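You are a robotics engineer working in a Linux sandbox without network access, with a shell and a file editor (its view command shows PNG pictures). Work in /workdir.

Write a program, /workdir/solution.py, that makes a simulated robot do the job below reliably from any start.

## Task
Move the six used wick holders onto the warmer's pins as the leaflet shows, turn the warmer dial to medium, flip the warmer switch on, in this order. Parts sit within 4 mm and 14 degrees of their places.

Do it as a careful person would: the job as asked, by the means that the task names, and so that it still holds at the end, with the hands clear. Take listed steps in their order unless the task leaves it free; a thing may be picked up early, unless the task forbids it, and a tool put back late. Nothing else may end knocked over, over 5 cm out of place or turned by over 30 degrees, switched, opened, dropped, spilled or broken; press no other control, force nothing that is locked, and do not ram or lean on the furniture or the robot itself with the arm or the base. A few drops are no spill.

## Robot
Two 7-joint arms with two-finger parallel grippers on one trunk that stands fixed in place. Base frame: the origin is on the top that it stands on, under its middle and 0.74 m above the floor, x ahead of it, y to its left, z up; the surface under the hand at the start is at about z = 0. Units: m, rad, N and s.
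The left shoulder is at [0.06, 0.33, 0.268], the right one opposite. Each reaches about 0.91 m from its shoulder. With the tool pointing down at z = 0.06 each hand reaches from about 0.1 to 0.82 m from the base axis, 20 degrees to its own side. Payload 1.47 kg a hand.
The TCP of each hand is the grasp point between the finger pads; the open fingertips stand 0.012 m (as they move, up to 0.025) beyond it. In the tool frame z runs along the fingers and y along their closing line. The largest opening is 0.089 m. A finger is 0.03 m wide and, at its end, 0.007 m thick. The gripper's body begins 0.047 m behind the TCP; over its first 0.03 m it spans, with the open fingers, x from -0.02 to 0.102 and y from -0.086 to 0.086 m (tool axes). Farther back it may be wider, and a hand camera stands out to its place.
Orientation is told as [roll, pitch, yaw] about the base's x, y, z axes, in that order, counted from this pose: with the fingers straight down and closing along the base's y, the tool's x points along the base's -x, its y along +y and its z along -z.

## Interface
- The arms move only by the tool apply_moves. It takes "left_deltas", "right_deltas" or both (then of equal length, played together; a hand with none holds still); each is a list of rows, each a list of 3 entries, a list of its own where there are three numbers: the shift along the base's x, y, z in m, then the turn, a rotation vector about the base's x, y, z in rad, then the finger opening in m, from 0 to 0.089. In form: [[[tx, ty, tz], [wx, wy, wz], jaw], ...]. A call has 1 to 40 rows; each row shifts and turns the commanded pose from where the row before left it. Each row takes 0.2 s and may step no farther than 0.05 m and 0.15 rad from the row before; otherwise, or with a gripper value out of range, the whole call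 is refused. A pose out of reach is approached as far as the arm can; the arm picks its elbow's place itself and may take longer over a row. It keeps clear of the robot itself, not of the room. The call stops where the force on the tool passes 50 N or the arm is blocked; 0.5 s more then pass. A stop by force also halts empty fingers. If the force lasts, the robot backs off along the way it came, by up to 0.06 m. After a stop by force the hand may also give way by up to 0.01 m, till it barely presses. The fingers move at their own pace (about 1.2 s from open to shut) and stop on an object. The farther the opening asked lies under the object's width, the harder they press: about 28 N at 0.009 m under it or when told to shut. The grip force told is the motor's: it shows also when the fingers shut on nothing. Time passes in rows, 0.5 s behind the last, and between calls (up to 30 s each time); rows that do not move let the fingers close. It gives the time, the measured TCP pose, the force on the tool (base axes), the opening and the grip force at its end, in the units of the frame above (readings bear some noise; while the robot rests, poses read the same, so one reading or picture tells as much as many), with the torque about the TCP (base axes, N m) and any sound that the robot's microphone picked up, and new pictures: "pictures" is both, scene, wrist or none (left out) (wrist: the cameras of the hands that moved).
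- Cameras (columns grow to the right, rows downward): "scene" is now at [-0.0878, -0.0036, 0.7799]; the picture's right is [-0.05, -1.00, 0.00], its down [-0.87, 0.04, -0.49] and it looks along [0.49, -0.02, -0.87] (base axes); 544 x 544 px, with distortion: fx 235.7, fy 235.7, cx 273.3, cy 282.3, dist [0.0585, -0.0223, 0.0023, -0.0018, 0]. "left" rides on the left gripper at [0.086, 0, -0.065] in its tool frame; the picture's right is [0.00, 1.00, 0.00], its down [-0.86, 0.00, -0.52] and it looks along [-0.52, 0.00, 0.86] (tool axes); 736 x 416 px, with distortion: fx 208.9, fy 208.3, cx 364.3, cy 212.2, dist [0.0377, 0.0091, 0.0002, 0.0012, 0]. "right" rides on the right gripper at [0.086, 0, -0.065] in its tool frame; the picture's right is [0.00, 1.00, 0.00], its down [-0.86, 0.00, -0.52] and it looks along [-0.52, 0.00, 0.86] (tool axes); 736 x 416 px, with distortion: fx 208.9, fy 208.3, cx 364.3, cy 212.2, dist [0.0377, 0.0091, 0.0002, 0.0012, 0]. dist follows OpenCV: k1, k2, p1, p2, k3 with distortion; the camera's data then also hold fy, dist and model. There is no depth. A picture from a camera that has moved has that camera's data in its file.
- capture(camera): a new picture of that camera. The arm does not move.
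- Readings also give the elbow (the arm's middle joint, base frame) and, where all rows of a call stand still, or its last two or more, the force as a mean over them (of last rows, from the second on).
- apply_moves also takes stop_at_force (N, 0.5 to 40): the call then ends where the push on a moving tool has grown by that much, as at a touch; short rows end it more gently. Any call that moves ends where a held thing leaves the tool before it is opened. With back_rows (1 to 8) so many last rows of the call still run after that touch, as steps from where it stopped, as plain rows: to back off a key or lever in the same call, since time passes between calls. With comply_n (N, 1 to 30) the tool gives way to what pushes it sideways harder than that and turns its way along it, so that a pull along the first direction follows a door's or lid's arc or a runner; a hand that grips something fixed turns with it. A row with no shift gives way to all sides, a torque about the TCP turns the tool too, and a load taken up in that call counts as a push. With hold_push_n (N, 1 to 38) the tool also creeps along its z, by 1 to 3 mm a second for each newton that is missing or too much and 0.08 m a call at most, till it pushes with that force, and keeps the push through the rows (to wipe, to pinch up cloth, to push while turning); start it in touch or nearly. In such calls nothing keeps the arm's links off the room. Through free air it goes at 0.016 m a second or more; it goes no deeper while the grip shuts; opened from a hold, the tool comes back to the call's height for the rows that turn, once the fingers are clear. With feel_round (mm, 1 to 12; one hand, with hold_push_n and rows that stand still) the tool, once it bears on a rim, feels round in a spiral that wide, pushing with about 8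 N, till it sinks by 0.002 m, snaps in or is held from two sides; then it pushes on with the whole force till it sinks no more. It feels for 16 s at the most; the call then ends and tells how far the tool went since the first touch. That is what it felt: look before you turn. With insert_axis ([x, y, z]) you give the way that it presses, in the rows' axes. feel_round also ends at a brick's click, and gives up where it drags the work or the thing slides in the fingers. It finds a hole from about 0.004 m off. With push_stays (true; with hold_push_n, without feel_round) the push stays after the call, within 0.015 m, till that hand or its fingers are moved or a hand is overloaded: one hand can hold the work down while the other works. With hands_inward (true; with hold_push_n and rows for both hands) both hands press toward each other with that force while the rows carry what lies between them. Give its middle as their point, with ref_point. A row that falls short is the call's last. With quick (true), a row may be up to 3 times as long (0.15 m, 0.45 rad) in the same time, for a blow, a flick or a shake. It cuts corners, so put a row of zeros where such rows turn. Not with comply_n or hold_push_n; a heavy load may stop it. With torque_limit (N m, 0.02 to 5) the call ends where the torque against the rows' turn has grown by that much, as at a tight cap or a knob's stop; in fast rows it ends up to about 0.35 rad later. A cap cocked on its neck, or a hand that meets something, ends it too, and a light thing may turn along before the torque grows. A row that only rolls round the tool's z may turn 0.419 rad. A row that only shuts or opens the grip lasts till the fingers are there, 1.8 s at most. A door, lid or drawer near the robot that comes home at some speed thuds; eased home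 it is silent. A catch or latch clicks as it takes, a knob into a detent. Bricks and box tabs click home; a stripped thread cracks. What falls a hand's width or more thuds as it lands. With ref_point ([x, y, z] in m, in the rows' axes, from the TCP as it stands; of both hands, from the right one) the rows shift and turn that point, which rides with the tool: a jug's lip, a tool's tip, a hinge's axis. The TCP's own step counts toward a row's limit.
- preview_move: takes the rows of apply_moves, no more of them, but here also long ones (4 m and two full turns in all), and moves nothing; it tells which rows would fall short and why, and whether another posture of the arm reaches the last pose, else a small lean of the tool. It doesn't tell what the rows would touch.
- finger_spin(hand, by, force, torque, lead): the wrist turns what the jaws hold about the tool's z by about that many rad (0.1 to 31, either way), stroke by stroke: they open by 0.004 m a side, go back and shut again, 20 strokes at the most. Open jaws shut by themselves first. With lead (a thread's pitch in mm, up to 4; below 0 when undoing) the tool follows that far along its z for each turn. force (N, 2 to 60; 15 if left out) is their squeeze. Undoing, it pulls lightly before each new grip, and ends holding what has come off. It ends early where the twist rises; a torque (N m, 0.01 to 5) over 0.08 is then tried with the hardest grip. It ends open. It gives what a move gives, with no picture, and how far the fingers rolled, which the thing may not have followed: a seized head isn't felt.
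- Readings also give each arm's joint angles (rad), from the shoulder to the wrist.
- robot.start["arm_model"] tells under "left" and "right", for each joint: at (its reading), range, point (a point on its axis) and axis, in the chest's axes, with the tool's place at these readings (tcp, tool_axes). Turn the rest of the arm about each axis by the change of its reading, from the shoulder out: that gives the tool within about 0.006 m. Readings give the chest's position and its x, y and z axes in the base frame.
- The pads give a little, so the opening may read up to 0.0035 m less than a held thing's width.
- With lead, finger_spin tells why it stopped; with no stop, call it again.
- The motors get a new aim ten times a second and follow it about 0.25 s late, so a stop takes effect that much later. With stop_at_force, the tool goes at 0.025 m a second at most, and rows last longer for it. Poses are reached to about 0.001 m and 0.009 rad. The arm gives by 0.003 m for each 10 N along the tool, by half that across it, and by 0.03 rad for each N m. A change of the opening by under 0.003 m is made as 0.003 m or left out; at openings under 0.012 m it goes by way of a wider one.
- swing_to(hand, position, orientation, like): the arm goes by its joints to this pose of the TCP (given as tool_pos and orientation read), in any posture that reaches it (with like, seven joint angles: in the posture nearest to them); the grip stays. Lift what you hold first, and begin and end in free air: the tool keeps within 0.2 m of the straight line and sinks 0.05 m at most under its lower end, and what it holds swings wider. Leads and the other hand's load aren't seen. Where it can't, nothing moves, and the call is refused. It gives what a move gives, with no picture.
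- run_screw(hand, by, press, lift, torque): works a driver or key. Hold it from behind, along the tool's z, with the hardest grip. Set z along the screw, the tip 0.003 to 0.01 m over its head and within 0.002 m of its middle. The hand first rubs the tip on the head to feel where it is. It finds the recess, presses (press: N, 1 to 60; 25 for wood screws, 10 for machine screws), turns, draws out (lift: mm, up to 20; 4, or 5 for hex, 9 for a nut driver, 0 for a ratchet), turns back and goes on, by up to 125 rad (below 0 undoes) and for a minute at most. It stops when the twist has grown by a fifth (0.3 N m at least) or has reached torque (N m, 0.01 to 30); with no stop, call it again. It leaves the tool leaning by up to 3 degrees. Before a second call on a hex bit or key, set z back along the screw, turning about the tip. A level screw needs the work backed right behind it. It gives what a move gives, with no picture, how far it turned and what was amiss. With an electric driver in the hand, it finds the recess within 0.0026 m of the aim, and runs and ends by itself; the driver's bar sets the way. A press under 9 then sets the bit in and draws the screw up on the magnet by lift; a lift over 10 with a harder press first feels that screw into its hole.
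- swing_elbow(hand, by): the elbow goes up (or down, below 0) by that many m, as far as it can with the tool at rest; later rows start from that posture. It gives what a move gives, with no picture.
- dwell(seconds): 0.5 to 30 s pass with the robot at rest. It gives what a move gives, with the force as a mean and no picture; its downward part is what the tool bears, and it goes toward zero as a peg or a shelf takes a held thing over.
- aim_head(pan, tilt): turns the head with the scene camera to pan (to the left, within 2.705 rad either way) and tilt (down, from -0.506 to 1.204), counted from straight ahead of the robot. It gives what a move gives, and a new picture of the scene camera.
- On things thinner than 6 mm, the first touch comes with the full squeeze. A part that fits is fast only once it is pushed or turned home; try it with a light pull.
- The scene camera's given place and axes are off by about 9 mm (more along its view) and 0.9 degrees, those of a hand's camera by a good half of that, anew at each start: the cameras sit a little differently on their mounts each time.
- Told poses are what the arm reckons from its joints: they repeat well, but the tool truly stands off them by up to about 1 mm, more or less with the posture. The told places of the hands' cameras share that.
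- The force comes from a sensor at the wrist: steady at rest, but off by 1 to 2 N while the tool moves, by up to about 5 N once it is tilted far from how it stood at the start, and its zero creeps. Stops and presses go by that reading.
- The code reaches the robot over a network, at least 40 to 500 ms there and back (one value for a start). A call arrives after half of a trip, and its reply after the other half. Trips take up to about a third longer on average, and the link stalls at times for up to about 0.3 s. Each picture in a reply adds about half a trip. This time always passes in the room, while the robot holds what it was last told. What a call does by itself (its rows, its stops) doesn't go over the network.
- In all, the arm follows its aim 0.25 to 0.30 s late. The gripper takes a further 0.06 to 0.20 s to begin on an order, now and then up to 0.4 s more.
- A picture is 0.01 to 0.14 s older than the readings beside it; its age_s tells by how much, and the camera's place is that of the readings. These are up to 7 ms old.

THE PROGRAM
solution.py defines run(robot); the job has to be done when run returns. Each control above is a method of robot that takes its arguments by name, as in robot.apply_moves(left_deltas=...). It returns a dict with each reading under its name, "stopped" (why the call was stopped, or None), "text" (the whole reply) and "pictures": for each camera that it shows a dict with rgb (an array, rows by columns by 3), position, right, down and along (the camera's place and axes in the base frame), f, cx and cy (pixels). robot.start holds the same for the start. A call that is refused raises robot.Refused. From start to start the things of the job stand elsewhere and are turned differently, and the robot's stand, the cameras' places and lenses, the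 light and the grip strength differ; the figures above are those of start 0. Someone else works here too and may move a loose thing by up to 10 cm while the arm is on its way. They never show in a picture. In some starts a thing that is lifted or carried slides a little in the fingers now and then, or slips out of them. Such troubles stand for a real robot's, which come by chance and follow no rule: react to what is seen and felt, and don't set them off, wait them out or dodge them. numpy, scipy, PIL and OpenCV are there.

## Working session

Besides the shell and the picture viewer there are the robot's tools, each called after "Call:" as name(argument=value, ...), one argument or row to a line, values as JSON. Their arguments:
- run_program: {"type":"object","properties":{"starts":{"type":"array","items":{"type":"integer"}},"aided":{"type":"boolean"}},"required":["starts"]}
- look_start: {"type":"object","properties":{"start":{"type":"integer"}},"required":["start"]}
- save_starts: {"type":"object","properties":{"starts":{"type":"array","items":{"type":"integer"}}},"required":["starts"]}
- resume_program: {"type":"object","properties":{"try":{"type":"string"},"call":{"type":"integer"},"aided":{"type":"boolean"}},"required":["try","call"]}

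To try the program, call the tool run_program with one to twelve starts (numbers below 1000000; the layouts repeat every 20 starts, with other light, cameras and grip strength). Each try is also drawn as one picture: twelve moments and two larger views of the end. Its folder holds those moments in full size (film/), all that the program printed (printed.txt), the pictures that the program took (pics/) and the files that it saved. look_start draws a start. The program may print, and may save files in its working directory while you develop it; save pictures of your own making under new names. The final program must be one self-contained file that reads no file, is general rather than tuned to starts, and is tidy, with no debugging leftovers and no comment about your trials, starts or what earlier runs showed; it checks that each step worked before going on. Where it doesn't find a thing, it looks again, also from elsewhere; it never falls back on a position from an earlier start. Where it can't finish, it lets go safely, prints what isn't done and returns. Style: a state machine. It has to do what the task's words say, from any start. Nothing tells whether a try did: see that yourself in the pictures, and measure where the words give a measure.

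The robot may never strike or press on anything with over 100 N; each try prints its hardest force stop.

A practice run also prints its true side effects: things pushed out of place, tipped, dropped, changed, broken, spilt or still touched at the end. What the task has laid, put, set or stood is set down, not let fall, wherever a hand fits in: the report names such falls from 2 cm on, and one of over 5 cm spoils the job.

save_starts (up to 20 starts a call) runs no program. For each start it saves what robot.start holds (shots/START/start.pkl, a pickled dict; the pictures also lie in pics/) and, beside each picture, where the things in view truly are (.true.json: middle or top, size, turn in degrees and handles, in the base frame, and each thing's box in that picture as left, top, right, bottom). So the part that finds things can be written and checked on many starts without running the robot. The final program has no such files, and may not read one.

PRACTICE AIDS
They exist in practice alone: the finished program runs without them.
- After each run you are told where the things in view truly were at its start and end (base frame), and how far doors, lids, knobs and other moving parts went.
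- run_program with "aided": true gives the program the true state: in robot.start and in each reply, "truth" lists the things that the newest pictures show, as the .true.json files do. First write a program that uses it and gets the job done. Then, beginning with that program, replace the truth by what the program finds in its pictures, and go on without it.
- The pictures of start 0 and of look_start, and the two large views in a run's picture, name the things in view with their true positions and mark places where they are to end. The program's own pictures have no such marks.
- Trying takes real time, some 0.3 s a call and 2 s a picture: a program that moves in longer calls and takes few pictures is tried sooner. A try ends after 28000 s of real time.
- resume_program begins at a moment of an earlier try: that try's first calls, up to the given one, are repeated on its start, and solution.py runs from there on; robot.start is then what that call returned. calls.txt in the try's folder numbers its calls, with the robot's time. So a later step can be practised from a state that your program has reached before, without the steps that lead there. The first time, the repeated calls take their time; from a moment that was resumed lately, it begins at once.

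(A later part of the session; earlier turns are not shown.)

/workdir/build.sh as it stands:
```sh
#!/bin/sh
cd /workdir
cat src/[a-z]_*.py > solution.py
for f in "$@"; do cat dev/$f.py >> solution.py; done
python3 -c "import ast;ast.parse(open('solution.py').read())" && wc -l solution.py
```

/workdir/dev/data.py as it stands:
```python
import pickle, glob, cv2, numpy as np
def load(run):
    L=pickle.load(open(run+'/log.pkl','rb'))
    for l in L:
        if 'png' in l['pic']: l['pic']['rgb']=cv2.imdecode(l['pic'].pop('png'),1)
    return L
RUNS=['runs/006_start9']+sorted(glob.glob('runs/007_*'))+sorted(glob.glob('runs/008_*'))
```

```bash
cd /workdir && cat src/c_holder.py src/d_panel.py src/e_arm.py
```

```text
# ---------------------------------------------------------------- seeing a holder

def half_width(x):
    return 0.00635 + 0.00815 * np.minimum(np.abs(x) / 0.0408, 1) ** 2


def level(radius):
    return -STEP_DROP * np.searchsorted(STEP_RADII, radius)


def holder_edges():
    """Points on a holder's edges, the edges' directions, and which end's step face each is (0: none)."""
    rows = []

    def add(x, y, z, dx, dy, end=0):
        rows.append(np.stack(np.broadcast_arrays(x, y, z, dx, dy, 0.0, end), 1))

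    x = np.linspace(-0.049, 0.049, 50)
    slope = (half_width(x + 1e-4) - half_width(x - 1e-4)) / 2e-4
    for side in (-1, 1):
        add(x, side * half_width(x), level(np.hypot(x, half_width(x))), 1.0, side * slope)
        arcs = [(r, -STEP_DROP * (i + 0.5)) for i, r in enumerate(STEP_RADII)] + [(HOLDER_HALF, level(HOLDER_HALF))]
        for radius, z in arcs:
            turn = np.linspace(-0.8, 0.8, 11) * half_width(radius) / radius
            add(side * radius * np.cos(turn), radius * np.sin(turn), z, -side * np.sin(turn), np.cos(turn),
                side * (radius < HOLDER_HALF))
    turn = np.radians(np.linspace(45, 315, 16))
    for centre in HOLES_X:
        add(centre + HOLE_RADIUS * np.cos(turn), HOLE_RADIUS * np.sin(turn), 0.0, -np.sin(turn), np.cos(turn))
    rows = np.vstack(rows)
    return rows[:, :3], rows[:, 3:6] / np.linalg.norm(rows[:, 3:6], axis=1, keepdims=True), rows[:, 6]


EDGE_POINTS, EDGE_WAYS, EDGE_ENDS = holder_edges()


def edge_match(view, poses, softness):
    """For each of a set of similar poses, how well the picture shows a holder's edges there (up to about 1)."""
    to_camera = np.linalg.inv(view.camera) @ poses
    eye = np.linalg.inv(to_camera[0])[:3, 3]
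    facing = (EDGE_ENDS == 0) | ((EDGE_ENDS * eye[0] > 0) & (eye[2] > 0))
    uv = view.pixels(carry(to_camera, EDGE_POINTS[facing]))
    way = view.pixels(carry(to_camera, (EDGE_POINTS + 0.001 * EDGE_WAYS)[facing])) - uv
    du, dv = way[..., 0], way[..., 1]
    seen = sample(blur(view.edges, softness), uv)
    return np.mean((seen[..., 0] * (du * du - dv * dv) + seen[..., 1] * 2 * du * dv) / (du * du + dv * dv + 1e-9), 1)


def fit_holder(views, guess, doubt):
    """The holder pose near guess that best explains the views, and its score.

    doubt is how far off the guess may well be, as [shift, rotation vector] in the holder's axes."""
    rng = np.random.default_rng(0)
    mean, cov = np.zeros(6), np.eye(6)
    for count, softness in ((1200, 1.5), (500, 1.2), (400, 1.0), (300, 0.8), (300, 0.6), (200, 0.5), (200, 0.5)):
        tries = np.vstack([mean, rng.multivariate_normal(mean, cov, count)])
        poses = guess @ nudge(tries * doubt)
        scores = np.mean([edge_match(view, poses, softness) for view in views], 0)
        best = tries[np.argsort(0.004 * (tries ** 2).sum(1) - scores)[:24]]
        mean, cov = best[:12].mean(0), 1.5 * np.cov(best.T) + 1e-4 * np.eye(6)
    return guess @ nudge(mean * doubt), float(scores.max())


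def best_of(views, guesses, doubt, most=4):
    """Refines the likeliest few of many guesses, no two of them alike. Returns the best pose and its score."""
    scores = np.mean([edge_match(view, guesses, 1.3) for view in views], 0)
    marks = carry(guesses, [[-HOLDER_HALF, 0, 0], [HOLDER_HALF, 0, 0]])
    fits = []
    for _ in range(most):
        pick = scores.argmax()
        fits.append(fit_holder(views, guesses[pick], doubt))
        scores[np.linalg.norm(marks - marks[pick], axis=2).max(1) < 0.004] = -1
    return max(fits, key=lambda fit: fit[1])


def fit_held(view):
    """The pose and score of a pinched holder. Its waist keeps it centred, but it can slide down and tip."""
    slides = [[x, 0, z, 0, tip, 0] for x in (-0.0015, 0, 0.0015) for z in np.arange(-0.016, 0.0091, 0.0006)
              for tip in np.arange(-0.5, 0.51, 0.025)]
    return best_of([view], view.hand @ PINCH @ nudge(slides), [0.001, 0.0005, 0.0012, 0.02, 0.02, 0.015])


def spot_holders(views, z, x_range, y_range, most=8):
    """Rough poses of the likeliest level holders with their tops at height z, the best first."""
    res, reach = 0.0015, 40
    xs, ys = (np.arange(low - reach * res, high + reach * res, res) for low, high in (x_range, y_range))
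    outline = EDGE_ENDS == 0
    layers = np.round(-EDGE_POINTS[outline, 2] / (2 * STEP_DROP)).astype(int)
    fields = []
    for layer in range(layers.max() + 1):
        frame = pose([0, 0, z - 2 * STEP_DROP * layer])
        shown = [cv2.erode(view.from_above(view.clear, frame, xs, ys), np.ones((5, 5)))[..., None] for view in views]
        total = sum(edge_field(view.from_above(view.rgb, frame, xs, ys)) * part for view, part in zip(views, shown))
        fields.append(blur(total / np.maximum(sum(shown), 1), 0.8))
    yaws = np.radians(np.arange(-90, 90, 4))
    scores = np.zeros((len(yaws), len(xs) - 2 * reach, len(ys) - 2 * reach), np.float32)
    for score, yaw in zip(scores, yaws):
        cells = np.round(carry(pose(yaw=yaw), EDGE_POINTS[outline])[:, :2] / res).astype(int) + reach
        dx, dy, _ = carry(pose(yaw=yaw), EDGE_WAYS[outline]).T
        for (i, j), layer, weights in zip(cells, layers, np.c_[dy * dy - dx * dx, 2 * dx * dy].astype(np.float32) / len(cells)):
            part = fields[layer][i:i + score.shape[0], j:j + score.shape[1]]
            score += part[..., 0] * weights[0] + part[..., 1] * weights[1]
    best, found = scores.max(0), []
    for _ in range(most):
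        i, j = np.unravel_index(best.argmax(), best.shape)
        found.append(pose([xs[i + reach], ys[j + reach], z], yaws[scores[:, i, j].argmax()]))
        cv2.circle(best, (int(j), int(i)), int(0.025 / res), -1.0, -1)
    return found


def fit_level_holder(views, guess):
    """Fits a rough find in those of the views that show it whole."""
    whole = [view for view in views if sample(view.clear, view.project(EDGE_POINTS, guess)[None]).mean() > 0.9]
    return fit_holder(whole or views, guess, [0.002, 0.002, 0.001, 0.005, 0.005, 0.05])


# ---------------------------------------------------------------- seeing the controls

def read_dial(view, warmer):
    """The angle of the dial's white pointer in the warmer's frame, or None where it doesn't show."""
    grey = np.log(view.rgb.mean(2) + 8)
    angles = np.radians(np.arange(-250, 110, 1.0))
    best = (0.25, None)
    for offset in np.arange(-0.002, 0.00201, 0.00025):
        lines = []
        for across in (offset - 0.003, offset, offset + 0.003):
            points = np.array([[r, across, 0] for r in np.arange(0.002, 0.0131, 0.0005)])
            turned = carry(nudge(np.outer(angles, [0, 0, 0, 0, 0, 1])), points)
            lines.append(sample(grey, view.project(DIAL + turned, warmer)))
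        contrast = (lines[1] - np.maximum(lines[0], lines[2])).mean(1)
        if contrast.max() > best[0]:
            near = np.maximum(contrast - 0.85 * contrast.max(), 0)
            best = (contrast.max(), np.angle(near @ np.exp(1j * angles)))
    return None if best[1] is None else wrap(best[1] - DIAL_MED / 2) + DIAL_MED / 2


def lamp_is_lit(view, warmer):
    """Unlit, the pilot lamp is a dark spot on the panel; lit, it is as bright as the panel and redder."""
    axis = np.arange(-0.009, 0.0091, 0.0005)
    patch = blur(view.from_above(view.rgb, warmer @ pose(LAMP), axis, axis), 3.0) + 1
    patch /= np.median(patch, axis=(0, 1))
    middle = patch[12:-12, 12:-12]
    return bool(middle[..., 0].min() > 0.8 and (middle[..., 0] - middle[..., 2]).max() > 0.03)


# ---------------------------------------------------------------- the arms

class Arm:
    """An arm and its camera. Yaws are unwrapped along the wrist's range; at `home` the camera is on the far side."""

    def __init__(self, robot, name):
        self.robot, self.name = robot, name
        self.side = 1 if name == "left" else -1
        self.home = self.side * np.pi
        self.jaw = OPEN
        self.mount = None
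        self.warmer = None
        self.read(robot.start)

    def read(self, reply):
        self.reply = reply
        self.position = np.array(reply[self.name + "_tool_pos"], float)
        self.gap = reply[self.name + "_finger_gap"]
        self.force = np.array(reply[self.name + "_wrist_force"], float)
        roll, pitch, yaw = reply[self.name + "_orientation"]
        bearing = np.arctan2(self.position[1] - self.side * SHOULDER[1], self.position[0] - SHOULDER[0])
        wound = bearing + self.home + self.side * reply[self.name + "_joint angles"][6]
        self.angles = np.array([wound + wrap(yaw - wound), pitch, roll])

    @property
    def hand(self):
        return pose(self.position, *self.angles)

    @property
    def lowest(self):
        """The height of the fingertips' lowest corner."""
        return carry(self.hand, [[x, 0, -FINGERTIP] for x in (-FINGER_HALF, FINGER_HALF)])[:, 2].min()

    def move(self, position=None, angles=None, jaw=None, pace=0.04, touch=None, rest=0):
        """Goes straight to a position and (yaw, pitch, roll), or until it feels `touch` N. True if it got there."""
        position = self.position if position is None else np.asarray(position, float)
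        angles = self.angles if angles is None else np.r_[angles, 0, 0][:3]
        self.jaw = self.jaw if jaw is None else jaw
        count = int(max(np.linalg.norm(position - self.position) / pace, np.abs(angles - self.angles).sum() / 0.14)) + 1
        turns = Rotation.from_euler("xyz", np.linspace(self.angles, angles, count + 1)[:, ::-1])
        shift = ((position - self.position) / count).tolist()
        rows = [[shift, turn.tolist(), self.jaw] for turn in (turns[1:] * turns[:-1].inv()).as_rotvec()]
        rows += [[[0, 0, 0], [0, 0, 0], self.jaw]] * rest
        options = {"stop_at_force": touch} if touch else {}
        for first in range(0, len(rows), 40):
            self.read(self.robot.apply_moves(**{self.name + "_deltas": rows[first:first + 40]}, **options))
            if self.reply["stopped"]:
                return False
        return np.linalg.norm(position - self.position) < 0.003 and np.abs(angles - self.angles).max() < 0.03

    def shift(self, by, **how):
        return self.move(self.position + by, **how)

    def set_jaw(self, jaw):
        self.move(jaw=jaw, rest=3)

    def rise(self, height, pace=0.02):
        return self.position[2] > height - 0.002 or self.move([*self.position[:2], height], pace=pace)

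    def travel(self, position, angles, jaw=None):
        """Like move, but it first rises clear of the jars and pins."""
        self.rise(CARRY_Z)
        return self.move(position, angles, jaw) or self.move(position, angles)

    def look(self):
        self.read(self.robot.apply_moves(**{self.name + "_deltas": [[[0, 0, 0], [0, 0, 0], self.jaw]] * 2}, pictures="wrist"))
        picture = self.reply["pictures"][self.name]
        if self.mount is None:
            camera = pose(picture["position"])
            camera[:3, :3] = Rotation.from_matrix(np.c_[picture["right"], picture["down"], picture["along"]]).as_matrix()
            self.mount = np.linalg.inv(self.hand) @ camera
        return View(picture, self.hand, self.mount)

    def look_from(self, position, angles, jaw=None):
        self.travel(position, angles, jaw)
        return self.look()

    def at_warmer(self, point):
        return carry(self.warmer, point)

    def pose_to_put(self, grip, target):
        """The position and angles that bring a thing held at `grip` (in the hand's frame) to `target`."""
        roll, pitch, yaw = Rotation.from_matrix((target @ np.linalg.inv(grip))[:3, :3]).as_euler("xyz")
        angles = np.array([self.home + wrap(yaw - self.home), pitch, roll])
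        return target[:3, 3] - carry(pose((0, 0, 0), *angles), grip[:3, 3]), angles
```

```bash
cd /workdir && cat src/f_job.py; cat dev/logsuffix.py dev/dropall.py dev/lib.py
```

```text
# ---------------------------------------------------------------- the job

class GiveUp(Exception):
    pass


class Job:
    """The state machine: each state does one step, checks it, and returns the next state."""

    def __init__(self, robot):
        self.robot = robot
        self.left, self.right = Arm(robot, "left"), Arm(robot, "right")
        self.arm = None
        self.rough_warmer = None
        self.seated = [False] * len(PINS_Y)
        self.dial_set = self.switched_on = False
        self.pin = None
        self.loose = []
        self.holder = self.grip = self.aim = None
        self.tries = Counter()

    def run(self):
        state = self.spread_hands
        try:
            while state:
                state = state()
        except (GiveUp, self.robot.Refused) as trouble:
            print("Stopped:", trouble)
        self.withdraw()
        self.report()

    def attempt(self, what, most):
        """Counts an attempt at something and returns how many went before it."""
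        self.tries[what] += 1
        if self.tries[what] > most:
            raise GiveUp(f"could not {what}")
        return self.tries[what] - 1

    def park(self, arm):
        outward = 0 if self.rough_warmer is None else max(0, arm.side * self.rough_warmer[1, 3])
        arm.rise(0.24, pace=0.04)
        arm.travel([0.30, arm.side * (0.42 + outward), 0.32], arm.home, OPEN)

    def take_over(self, arm):
        if self.arm is not arm:
            self.park(self.right if arm is self.left else self.left)
            self.arm, self.loose = arm, []

    def seat(self, pin, warmer=None):
        """The pose of a holder that sits on this pin."""
        return (self.arm.warmer if warmer is None else warmer) @ pose([0, PINS_Y[pin], HOLDER_HEIGHT])

    # ---- choosing the next step

    def spread_hands(self):
        for arm in (self.right, self.left):
            arm.travel([0.40, arm.side * 0.25, 0.32], arm.home, OPEN)
        return self.choose_step

    def choose_step(self):
        self.pin = None if all(self.seated) else self.seated.index(False)
        self.take_over(self.left if self.pin is not None and PINS_Y[self.pin] > 0 else self.right)
        if self.arm.warmer is None:
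            return self.find_warmer if self.rough_warmer is None else self.measure_warmer
        if self.pin is None:
            return self.inspect
        return self.approach if self.loose else self.survey

    # ---- the warmer

    def find_warmer(self):
        arm = self.arm
        x, y, z = OVERVIEWS[self.attempt("find the warmer", len(OVERVIEWS))]
        warmer, score = spot_warmer(arm.look_from([x, arm.side * y, z], arm.home, OPEN))
        if score < 0.4:
            return self.find_warmer
        self.rough_warmer = warmer
        return self.measure_warmer

    def measure_warmer(self):
        """Views the plate's dots from several sides, which gives the camera's mount and the warmer's pose."""
        arm, warmer, matches = self.arm, self.rough_warmer, []
        mirror = np.array([arm.side, 1, arm.side])
        arm.travel(carry(warmer, [-0.04, 0, 0.17]), arm.home, OPEN)
        for (x, y, z), angles in DOT_VIEWS:
            view = arm.look_from(carry(warmer, [x, arm.side * y, z]), mirror * angles)
            match = match_dots(view, warmer)
            if match:
                warmer = pose([*match[0][:2, 3], PLATE_Z], heading(match[0]))
                matches.append((view, *match[1:]))
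            elif not matches and warmer is self.rough_warmer and (x, y, z) == DOT_VIEWS[1][0]:
                break
        arm.rise(0.25, pace=0.04)
        if len(matches) < 3:
            return self.find_warmer
        mount, warmer, miss = calibrate(matches, arm.mount, warmer)
        if miss > 0.6:
            return self.find_warmer
        arm.mount, arm.warmer, self.rough_warmer = mount, warmer, warmer
        return self.choose_step

    # ---- the holders

    def survey(self):
        """Looks for holders that are not on a pin: on the jars at this arm's side first, then all around."""
        arm = self.arm
        before = self.attempt(f"find a holder for pin {self.pin + 1}", 6)
        middle = arm.warmer[1, 3]
        views = [arm.look_from([x, middle + arm.side * 0.30, 0.27], arm.home, OPEN) for x in (0.40, 0.25)]
        span = sorted(middle + arm.side * np.array([0.14, 0.6]))
        fits = [fit_level_holder(views, guess) for guess in spot_holders(views, ON_JAR_Z, (0.05, 0.6), span, 5)]
        self.loose = sorted((holder for holder, score in fits if score > SURE), key=lambda holder: abs(holder[1, 3] - middle))
        return self.approach if self.loose else self.survey

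    def approach(self):
        """Comes down over the next holder in two stages and measures it at each."""
        arm, holder, views = self.arm, self.loose.pop(0), []
        self.attempt(f"pick up a holder for pin {self.pin + 1}", 8)
        for height, doubt in ((0.09, [0.004, 0.004, 0.002, 0.01, 0.01, 0.06]), (0.04, [0.0015, 0.0015, 0.001, 0.01, 0.01, 0.02])):
            position, angles = arm.pose_to_put(PINCH, pose(holder[:3, 3] + [0, 0, height], heading(holder)))
            views.append(arm.look_from(position, angles, STRADDLE))
            holder, score = fit_holder(views, holder, doubt)
            if score < SURE or fit_holder(views[-1:], holder, SLIGHT_DOUBT)[1] < SURE:
                self.loose = []
                return self.survey
        self.holder = holder
        return self.pinch

    def pinch(self):
        """Straddles the holder's waist, shuts the fingers on it and lifts it straight off its wick."""
        arm = self.arm
        position, angles = arm.pose_to_put(PINCH, pose(self.holder[:3, 3], heading(self.holder)))
        if arm.move(position + [0, 0, 0.025], angles):
            arm.move(position, angles, pace=0.005, touch=4)
        view = arm.look()
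        holder, score = fit_holder([view], self.holder, SLIGHT_DOUBT)
        self.grip = np.linalg.inv(view.hand) @ holder
        if score < SURE or np.abs(step_between(PINCH, self.grip)[:3]).max() > 0.005:
            self.loose = []
            return self.survey
        self.grip = pose([self.grip[0, 3], 0, self.grip[2, 3]], np.pi)
        arm.set_jaw(SQUEEZE)
        if self.holding():
            arm.rise(CARRY_Z, pace=0.012)
        return self.carry_over if self.holding() else self.recover

    def holding(self):
        return self.arm.jaw == SQUEEZE and 0.011 < self.arm.gap < 0.024

    def measure_grip(self):
        """Takes a picture and updates the holder's pose in the hand from it. Returns the picture."""
        view = self.arm.look()
        holder, score = fit_held(view)
        if score > SURE:
            self.grip = np.linalg.inv(view.hand) @ holder
        return view

    def hold_over(self, target, height, **how):
        return self.arm.move(*self.arm.pose_to_put(self.grip, pose([0, 0, height]) @ target), **how)

    def carry_over(self):
        arm = self.arm
        self.attempt(f"reach pin {self.pin + 1}", 6)
        position, angles = arm.pose_to_put(self.grip, self.seat(self.pin))
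        arrived = arm.move([*position[:2], CARRY_Z], angles[0], pace=0.03)
        if not self.holding():
            return self.recover
        if not arrived:
            return self.carry_over
        self.measure_grip()
        self.hold_over(self.seat(self.pin), PIN_HEIGHT + 0.012, pace=0.01)
        return self.line_up

    def line_up(self):
        """Brings the middle hole over the pin, as one picture shows both. Later attempts aim a little around it."""
        before = self.attempt(f"thread a holder on pin {self.pin + 1}", len(SEARCH))
        self.hold_over(self.seat(self.pin), PIN_HEIGHT, pace=0.005, touch=3)
        view = self.measure_grip()
        if not self.holding():
            return self.recover
        self.aim = self.seat(self.pin, recheck_warmer(view, self.arm.warmer)) @ pose([*SEARCH[before], 0])
        self.hold_over(self.aim, PIN_HEIGHT, pace=0.005, touch=3)
        return self.thread

    def thread(self):
        """Lowers the holder onto the plate, giving way to the pin where it pushes sideways."""
        arm, unloaded = self.arm, self.arm.force
        for _ in range(4):
            self.hold_over(self.aim, -0.002, pace=0.002, touch=3)
            if not self.holding():
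                return self.recover
            to_go = (arm.hand @ self.grip)[2, 3] - self.aim[2, 3]
            room = arm.lowest - (self.aim[2, 3] - HOLDER_HEIGHT)
            if to_go < 0.011 and min(to_go, room) < 0.0025:
                return self.release
            push = (arm.force - unloaded)[:2]
            if np.linalg.norm(push) < 0.7:
                break
            self.aim[:2, 3] += 0.001 * push / np.linalg.norm(push)
            arm.shift([*(0.001 * push / np.linalg.norm(push)), 0])
        self.hold_over(self.aim, PIN_HEIGHT + 0.003, pace=0.005)
        return self.line_up

    def release(self):
        arm = self.arm
        arm.set_jaw(LET_GO)
        arm.rise(CARRY_Z, pace=0.012)
        self.seated[self.pin] = self.is_seated(self.pin, arm.look()) or self.is_seated(self.pin, self.view_pin(self.pin))
        return self.choose_step if self.seated[self.pin] else self.recover

    def view_pin(self, pin):
        return self.arm.look_from(self.seat(pin)[:3, 3] + [-0.04, 0, 0.085], self.arm.home, OPEN)

    def is_seated(self, pin, view):
        seat = self.seat(pin, recheck_warmer(view, self.arm.warmer))
        holder, score = fit_holder([view], seat, [0.0015, 0.0015, 0.001, 0.02, 0.02, 0.08])
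        off = step_between(seat, holder)
        return score > SURE and np.linalg.norm(off[:3]) < 0.0035 and np.linalg.norm(off[3:]) < np.radians(11)

    def recover(self):
        self.arm.set_jaw(LET_GO)
        self.arm.rise(0.2)
        self.loose = []
        return self.survey

    def inspect(self):
        """Makes sure that all six holders still sit on their pins before the controls are touched."""
        self.attempt("keep the holders on their pins", 4)
        view = self.arm.look_from(self.arm.at_warmer([-0.04, 0, 0.12]), self.arm.home, OPEN)
        self.seated = [self.is_seated(pin, view) or self.is_seated(pin, self.view_pin(pin)) for pin in range(len(PINS_Y))]
        return self.turn_dial if all(self.seated) else self.choose_step

    # ---- the controls

    def view_panel(self, aside=0.0):
        return self.arm.look_from(self.arm.at_warmer(DIAL + [0, -0.04 + aside, 0.08]), self.arm.home, OPEN)

    def turn_dial(self):
        """Reads the pointer and turns the dial by what it lacks of MED, until it reads MED."""
        arm = self.arm
        before = self.attempt("turn the dial to medium", 5)
        pointer = read_dial(self.view_panel(0.01 * before), arm.warmer)
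        if pointer is None:
            return self.turn_dial
        turn = DIAL_MED - pointer
        self.dial_set = abs(turn) < np.radians(5)
        if self.dial_set:
            return self.flip_switch
        dial, yaw = arm.at_warmer(DIAL), arm.home / 2 - turn / 2
        if arm.travel([*dial[:2], CARRY_Z], yaw, 2 * DIAL_RADIUS + 0.014):
            if arm.move(dial + [0, 0, 0.013], pace=0.005, touch=5):
                arm.set_jaw(2 * DIAL_RADIUS - 0.01)
                if abs(arm.gap - 2 * DIAL_RADIUS) < 0.005:
                    arm.move(dial + [0, 0, 0.013], yaw + turn, rest=2)
                arm.set_jaw(2 * DIAL_RADIUS + 0.014)
        return self.turn_dial

    def flip_switch(self):
        """Presses the ON side of the rocker with the shut fingers, until the pilot lamp is lit."""
        arm = self.arm
        before = self.attempt("switch the warmer on", 4)
        spot = arm.at_warmer(SWITCH + [0, -0.009, FINGERTIP])
        arm.travel([*spot[:2], CARRY_Z], arm.home + heading(arm.warmer), 0.0)
        arm.set_jaw(0.0)
        if arm.move(spot + [0, 0, 0.012], pace=0.02):
            arm.move(spot - [0, 0, 0.005], pace=0.001, touch=8 + 3 * before)
        arm.rise(CARRY_Z)
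        view = self.view_panel()
        self.switched_on = lamp_is_lit(view, arm.warmer) or lamp_is_lit(self.view_panel(-0.04), arm.warmer)
        return None if self.switched_on else self.flip_switch

    # ---- the end

    def withdraw(self):
        for arm in (self.left, self.right):
            if arm is self.arm:
                self.park(arm)

    def report(self):
        missing = [f"holder on pin {pin + 1} from the left" for pin, done in enumerate(self.seated) if not done]
        missing += ["dial at medium"] * (not self.dial_set) + ["switch on"] * (not self.switched_on)
        print("Not done: " + ", ".join(missing) if missing else "Done: six holders on the pins, dial at medium, warmer on.")


def run(robot):
    Job(robot).run()


# ==== development logging (not part of the final program)
import pickle, sys, traceback
LOG = []
_look, _move, _fit = Arm.look, Arm.move, fit_holder
STATE = [None]
def _logged_look(self):
    v = _look(self)
    pic = dict(self.reply["pictures"][self.name]); pic["png"] = cv2.imencode(".png", pic.pop("rgb"))[1]
    LOG.append(dict(tag=STATE[0], hand=self.name, pic=pic, pos=self.position, ori=self.angles[::-1].copy(), gap=self.gap, mount=self.mount, warmer=self.warmer, truth=self.reply.get("truth"), clock=self.reply["clock"]))
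    return v
TRACE = []
def _logged_move(self, position=None, angles=None, *a, **k):
    ok = _move(self, position, angles, *a, **k)
    TRACE.append("  move %s %s %s %s -> %s %s gap %.4f F %s %s t=%.1f" % (self.name, None if position is None else np.round(position, 4), None if angles is None else np.round(angles, 2), k, self.position, self.angles.round(2), self.gap, self.force, self.reply["stopped"], self.reply["clock"]))
    heard = [l for l in self.reply["text"].split("\n") if "heard" in l]
    if heard: TRACE.append("  " + str(heard))
    if (not ok and not k.get("touch")) or (heard and STATE[0] != "flip_switch"): print("!!", STATE[0], TRACE[-1 - bool(heard)], heard)
    return ok
def _logged_fit(views, guess, spread, *a, **k):
    T, s = _fit(views, guess, spread, *a, **k)
    TRACE.append("  fit n=%d pic %d %s yaw %.1f step %s score %.2f" % (len(views), len(LOG) - 1, T[:3, 3].round(4), np.degrees(heading(T)), (step_between(guess, T) * 1000).round(1), s))
    return T, s
Arm.look, Arm.move, fit_holder = _logged_look, _logged_move, _logged_fit
SEQ = []
def _wrap_state(name):
    f = getattr(Job, name)
    def g(self):
        STATE[0] = name; TRACE.append(name + " pin %s" % self.pin); SEQ.append(name)
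        r = f(self)
        if name == "line_up":
            d = step_between(PINCH, self.grip); TRACE.append("  grip %s" % (d * 1000).round(1))
            if abs(d[2]) > 0.004 or abs(d[4]) > 0.1 or abs(d[0]) > 0.002: print("slid", self.pin, (d * 1000).round(0).astype(int))
        return r
    setattr(Job, name, g)
for _n in STATES if "STATES" in globals() else "spread_hands find_warmer measure_warmer survey search_around approach pinch carry_over line_up thread release recover inspect turn_dial flip_switch".split():
    if hasattr(Job, _n): _wrap_state(_n)
_run = run
def run(robot):
    try: _run(robot)
    finally:
        usual = dict(spread_hands=1, find_warmer=1, measure_warmer=2, survey=2, inspect=1, turn_dial=2, flip_switch=1, recover=0, search_around=0); print("unusual:", {k: n for k, n in Counter(SEQ).items() if n != usual.get(k, 6)}, "touches", sum("touch': 3" in l and "0.002" in l.split("->")[0].split("{")[-1] for l in TRACE))
        open("trace.txt", "w").write("\n".join(TRACE))
        pickle.dump(LOG, open("log.pkl", "wb"))


# ==== practice only: let every holder go somewhere on its way, to see how holders land
def _drop_carry(self):
    arm = self.arm
    rng = np.random.default_rng(int(abs(arm.position[0]) * 1e5) + self.pin)
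    position, angles = arm.pose_to_put(self.grip, self.seat(self.pin))
    f = rng.choice([0.0, 0.08, 0.2, 0.35, 0.5, 0.65, 0.8, 0.92])
    p = arm.position + f * (np.r_[position[:2], CARRY_Z] - arm.position)
    arm.move(p, [arm.angles[0] + f * (angles[0] - arm.angles[0]), rng.choice([0, 0.3])])
    arm.set_jaw(0.024)
    arm.move(arm.position + [0, 0, 0.06], arm.home, OPEN); arm.look()
    hs = [t for t in arm.reply["truth"] if t["name"] == "used wick holder"]
    t = min(hs, key=lambda t: min([1] + [9 for o in SEEN if np.linalg.norm(np.array(o) - t["centre"]) < 0.004]) + np.linalg.norm(np.array(t["centre"][:2]) - p[:2]))
    SEEN.append(t["centre"])
    print("drop f", f, "at", p[:2].round(3), "->", t["centre"], "yaw", t["yaw"], "tilt", t["tilt"], t["foot_top_z"])
    self.seated[self.pin] = True
    return None if all(self.seated) else self.choose_step
SEEN = []
Job.carry_over = _drop_carry
import sys,glob; sys.path.insert(0,'/workdir/dev')
from data import *
import numpy as np, pickle, time
np.set_printoptions(precision=4,suppress=True,linewidth=200)
exec(''.join(open(f).read() for f in sorted(glob.glob('/workdir/src/[a-d]*.py'))))
def handpose(l): return pose(l['pos'],l['ori'][2],l['ori'][1],l['ori'][0])
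def told(l):
    p=l['pic']; T=np.eye(4); T[:3,:3]=Rotation.from_matrix(np.array([p['right'],p['down'],p['along']]).T).as_matrix(); T[:3,3]=p['position']
    return np.linalg.inv(handpose(l))@T
def mkview(l,mount=None): return View(l['pic'],handpose(l),told(l) if mount is None else mount)
def things(l,name): return [t for t in l['truth'] if t['name']==name]
def lview(l): return View(l['pic'],handpose(l),l['mount'])
def draw(v,T,box=(140,340,308,428),k=4):
    im=cv2.resize(np.uint8(v.rgb)[box[0]:box[1],box[2]:box[3]],None,fx=k,fy=k,interpolation=cv2.INTER_CUBIC)
    if T is not None:
        for u in v.project(EDGE_POINTS,T): cv2.circle(im,(int((u[0]-box[2]+.5)*k),int((u[1]-box[0]+.5)*k)),1,(255,0,0),-1)
    return im
```

```bash
cd /workdir && ./build.sh logsuffix && tail -3 runs/013_start0/calls.txt && ls runs | tail -8
```

```text
859 solution.py
115 210.4 s apply_moves
116 211.5 s apply_moves
117 213.2 s apply_moves
012_start109
012_start110
012_start111
012_start19
013_start0
013_start2
013_start5
013_start8
```

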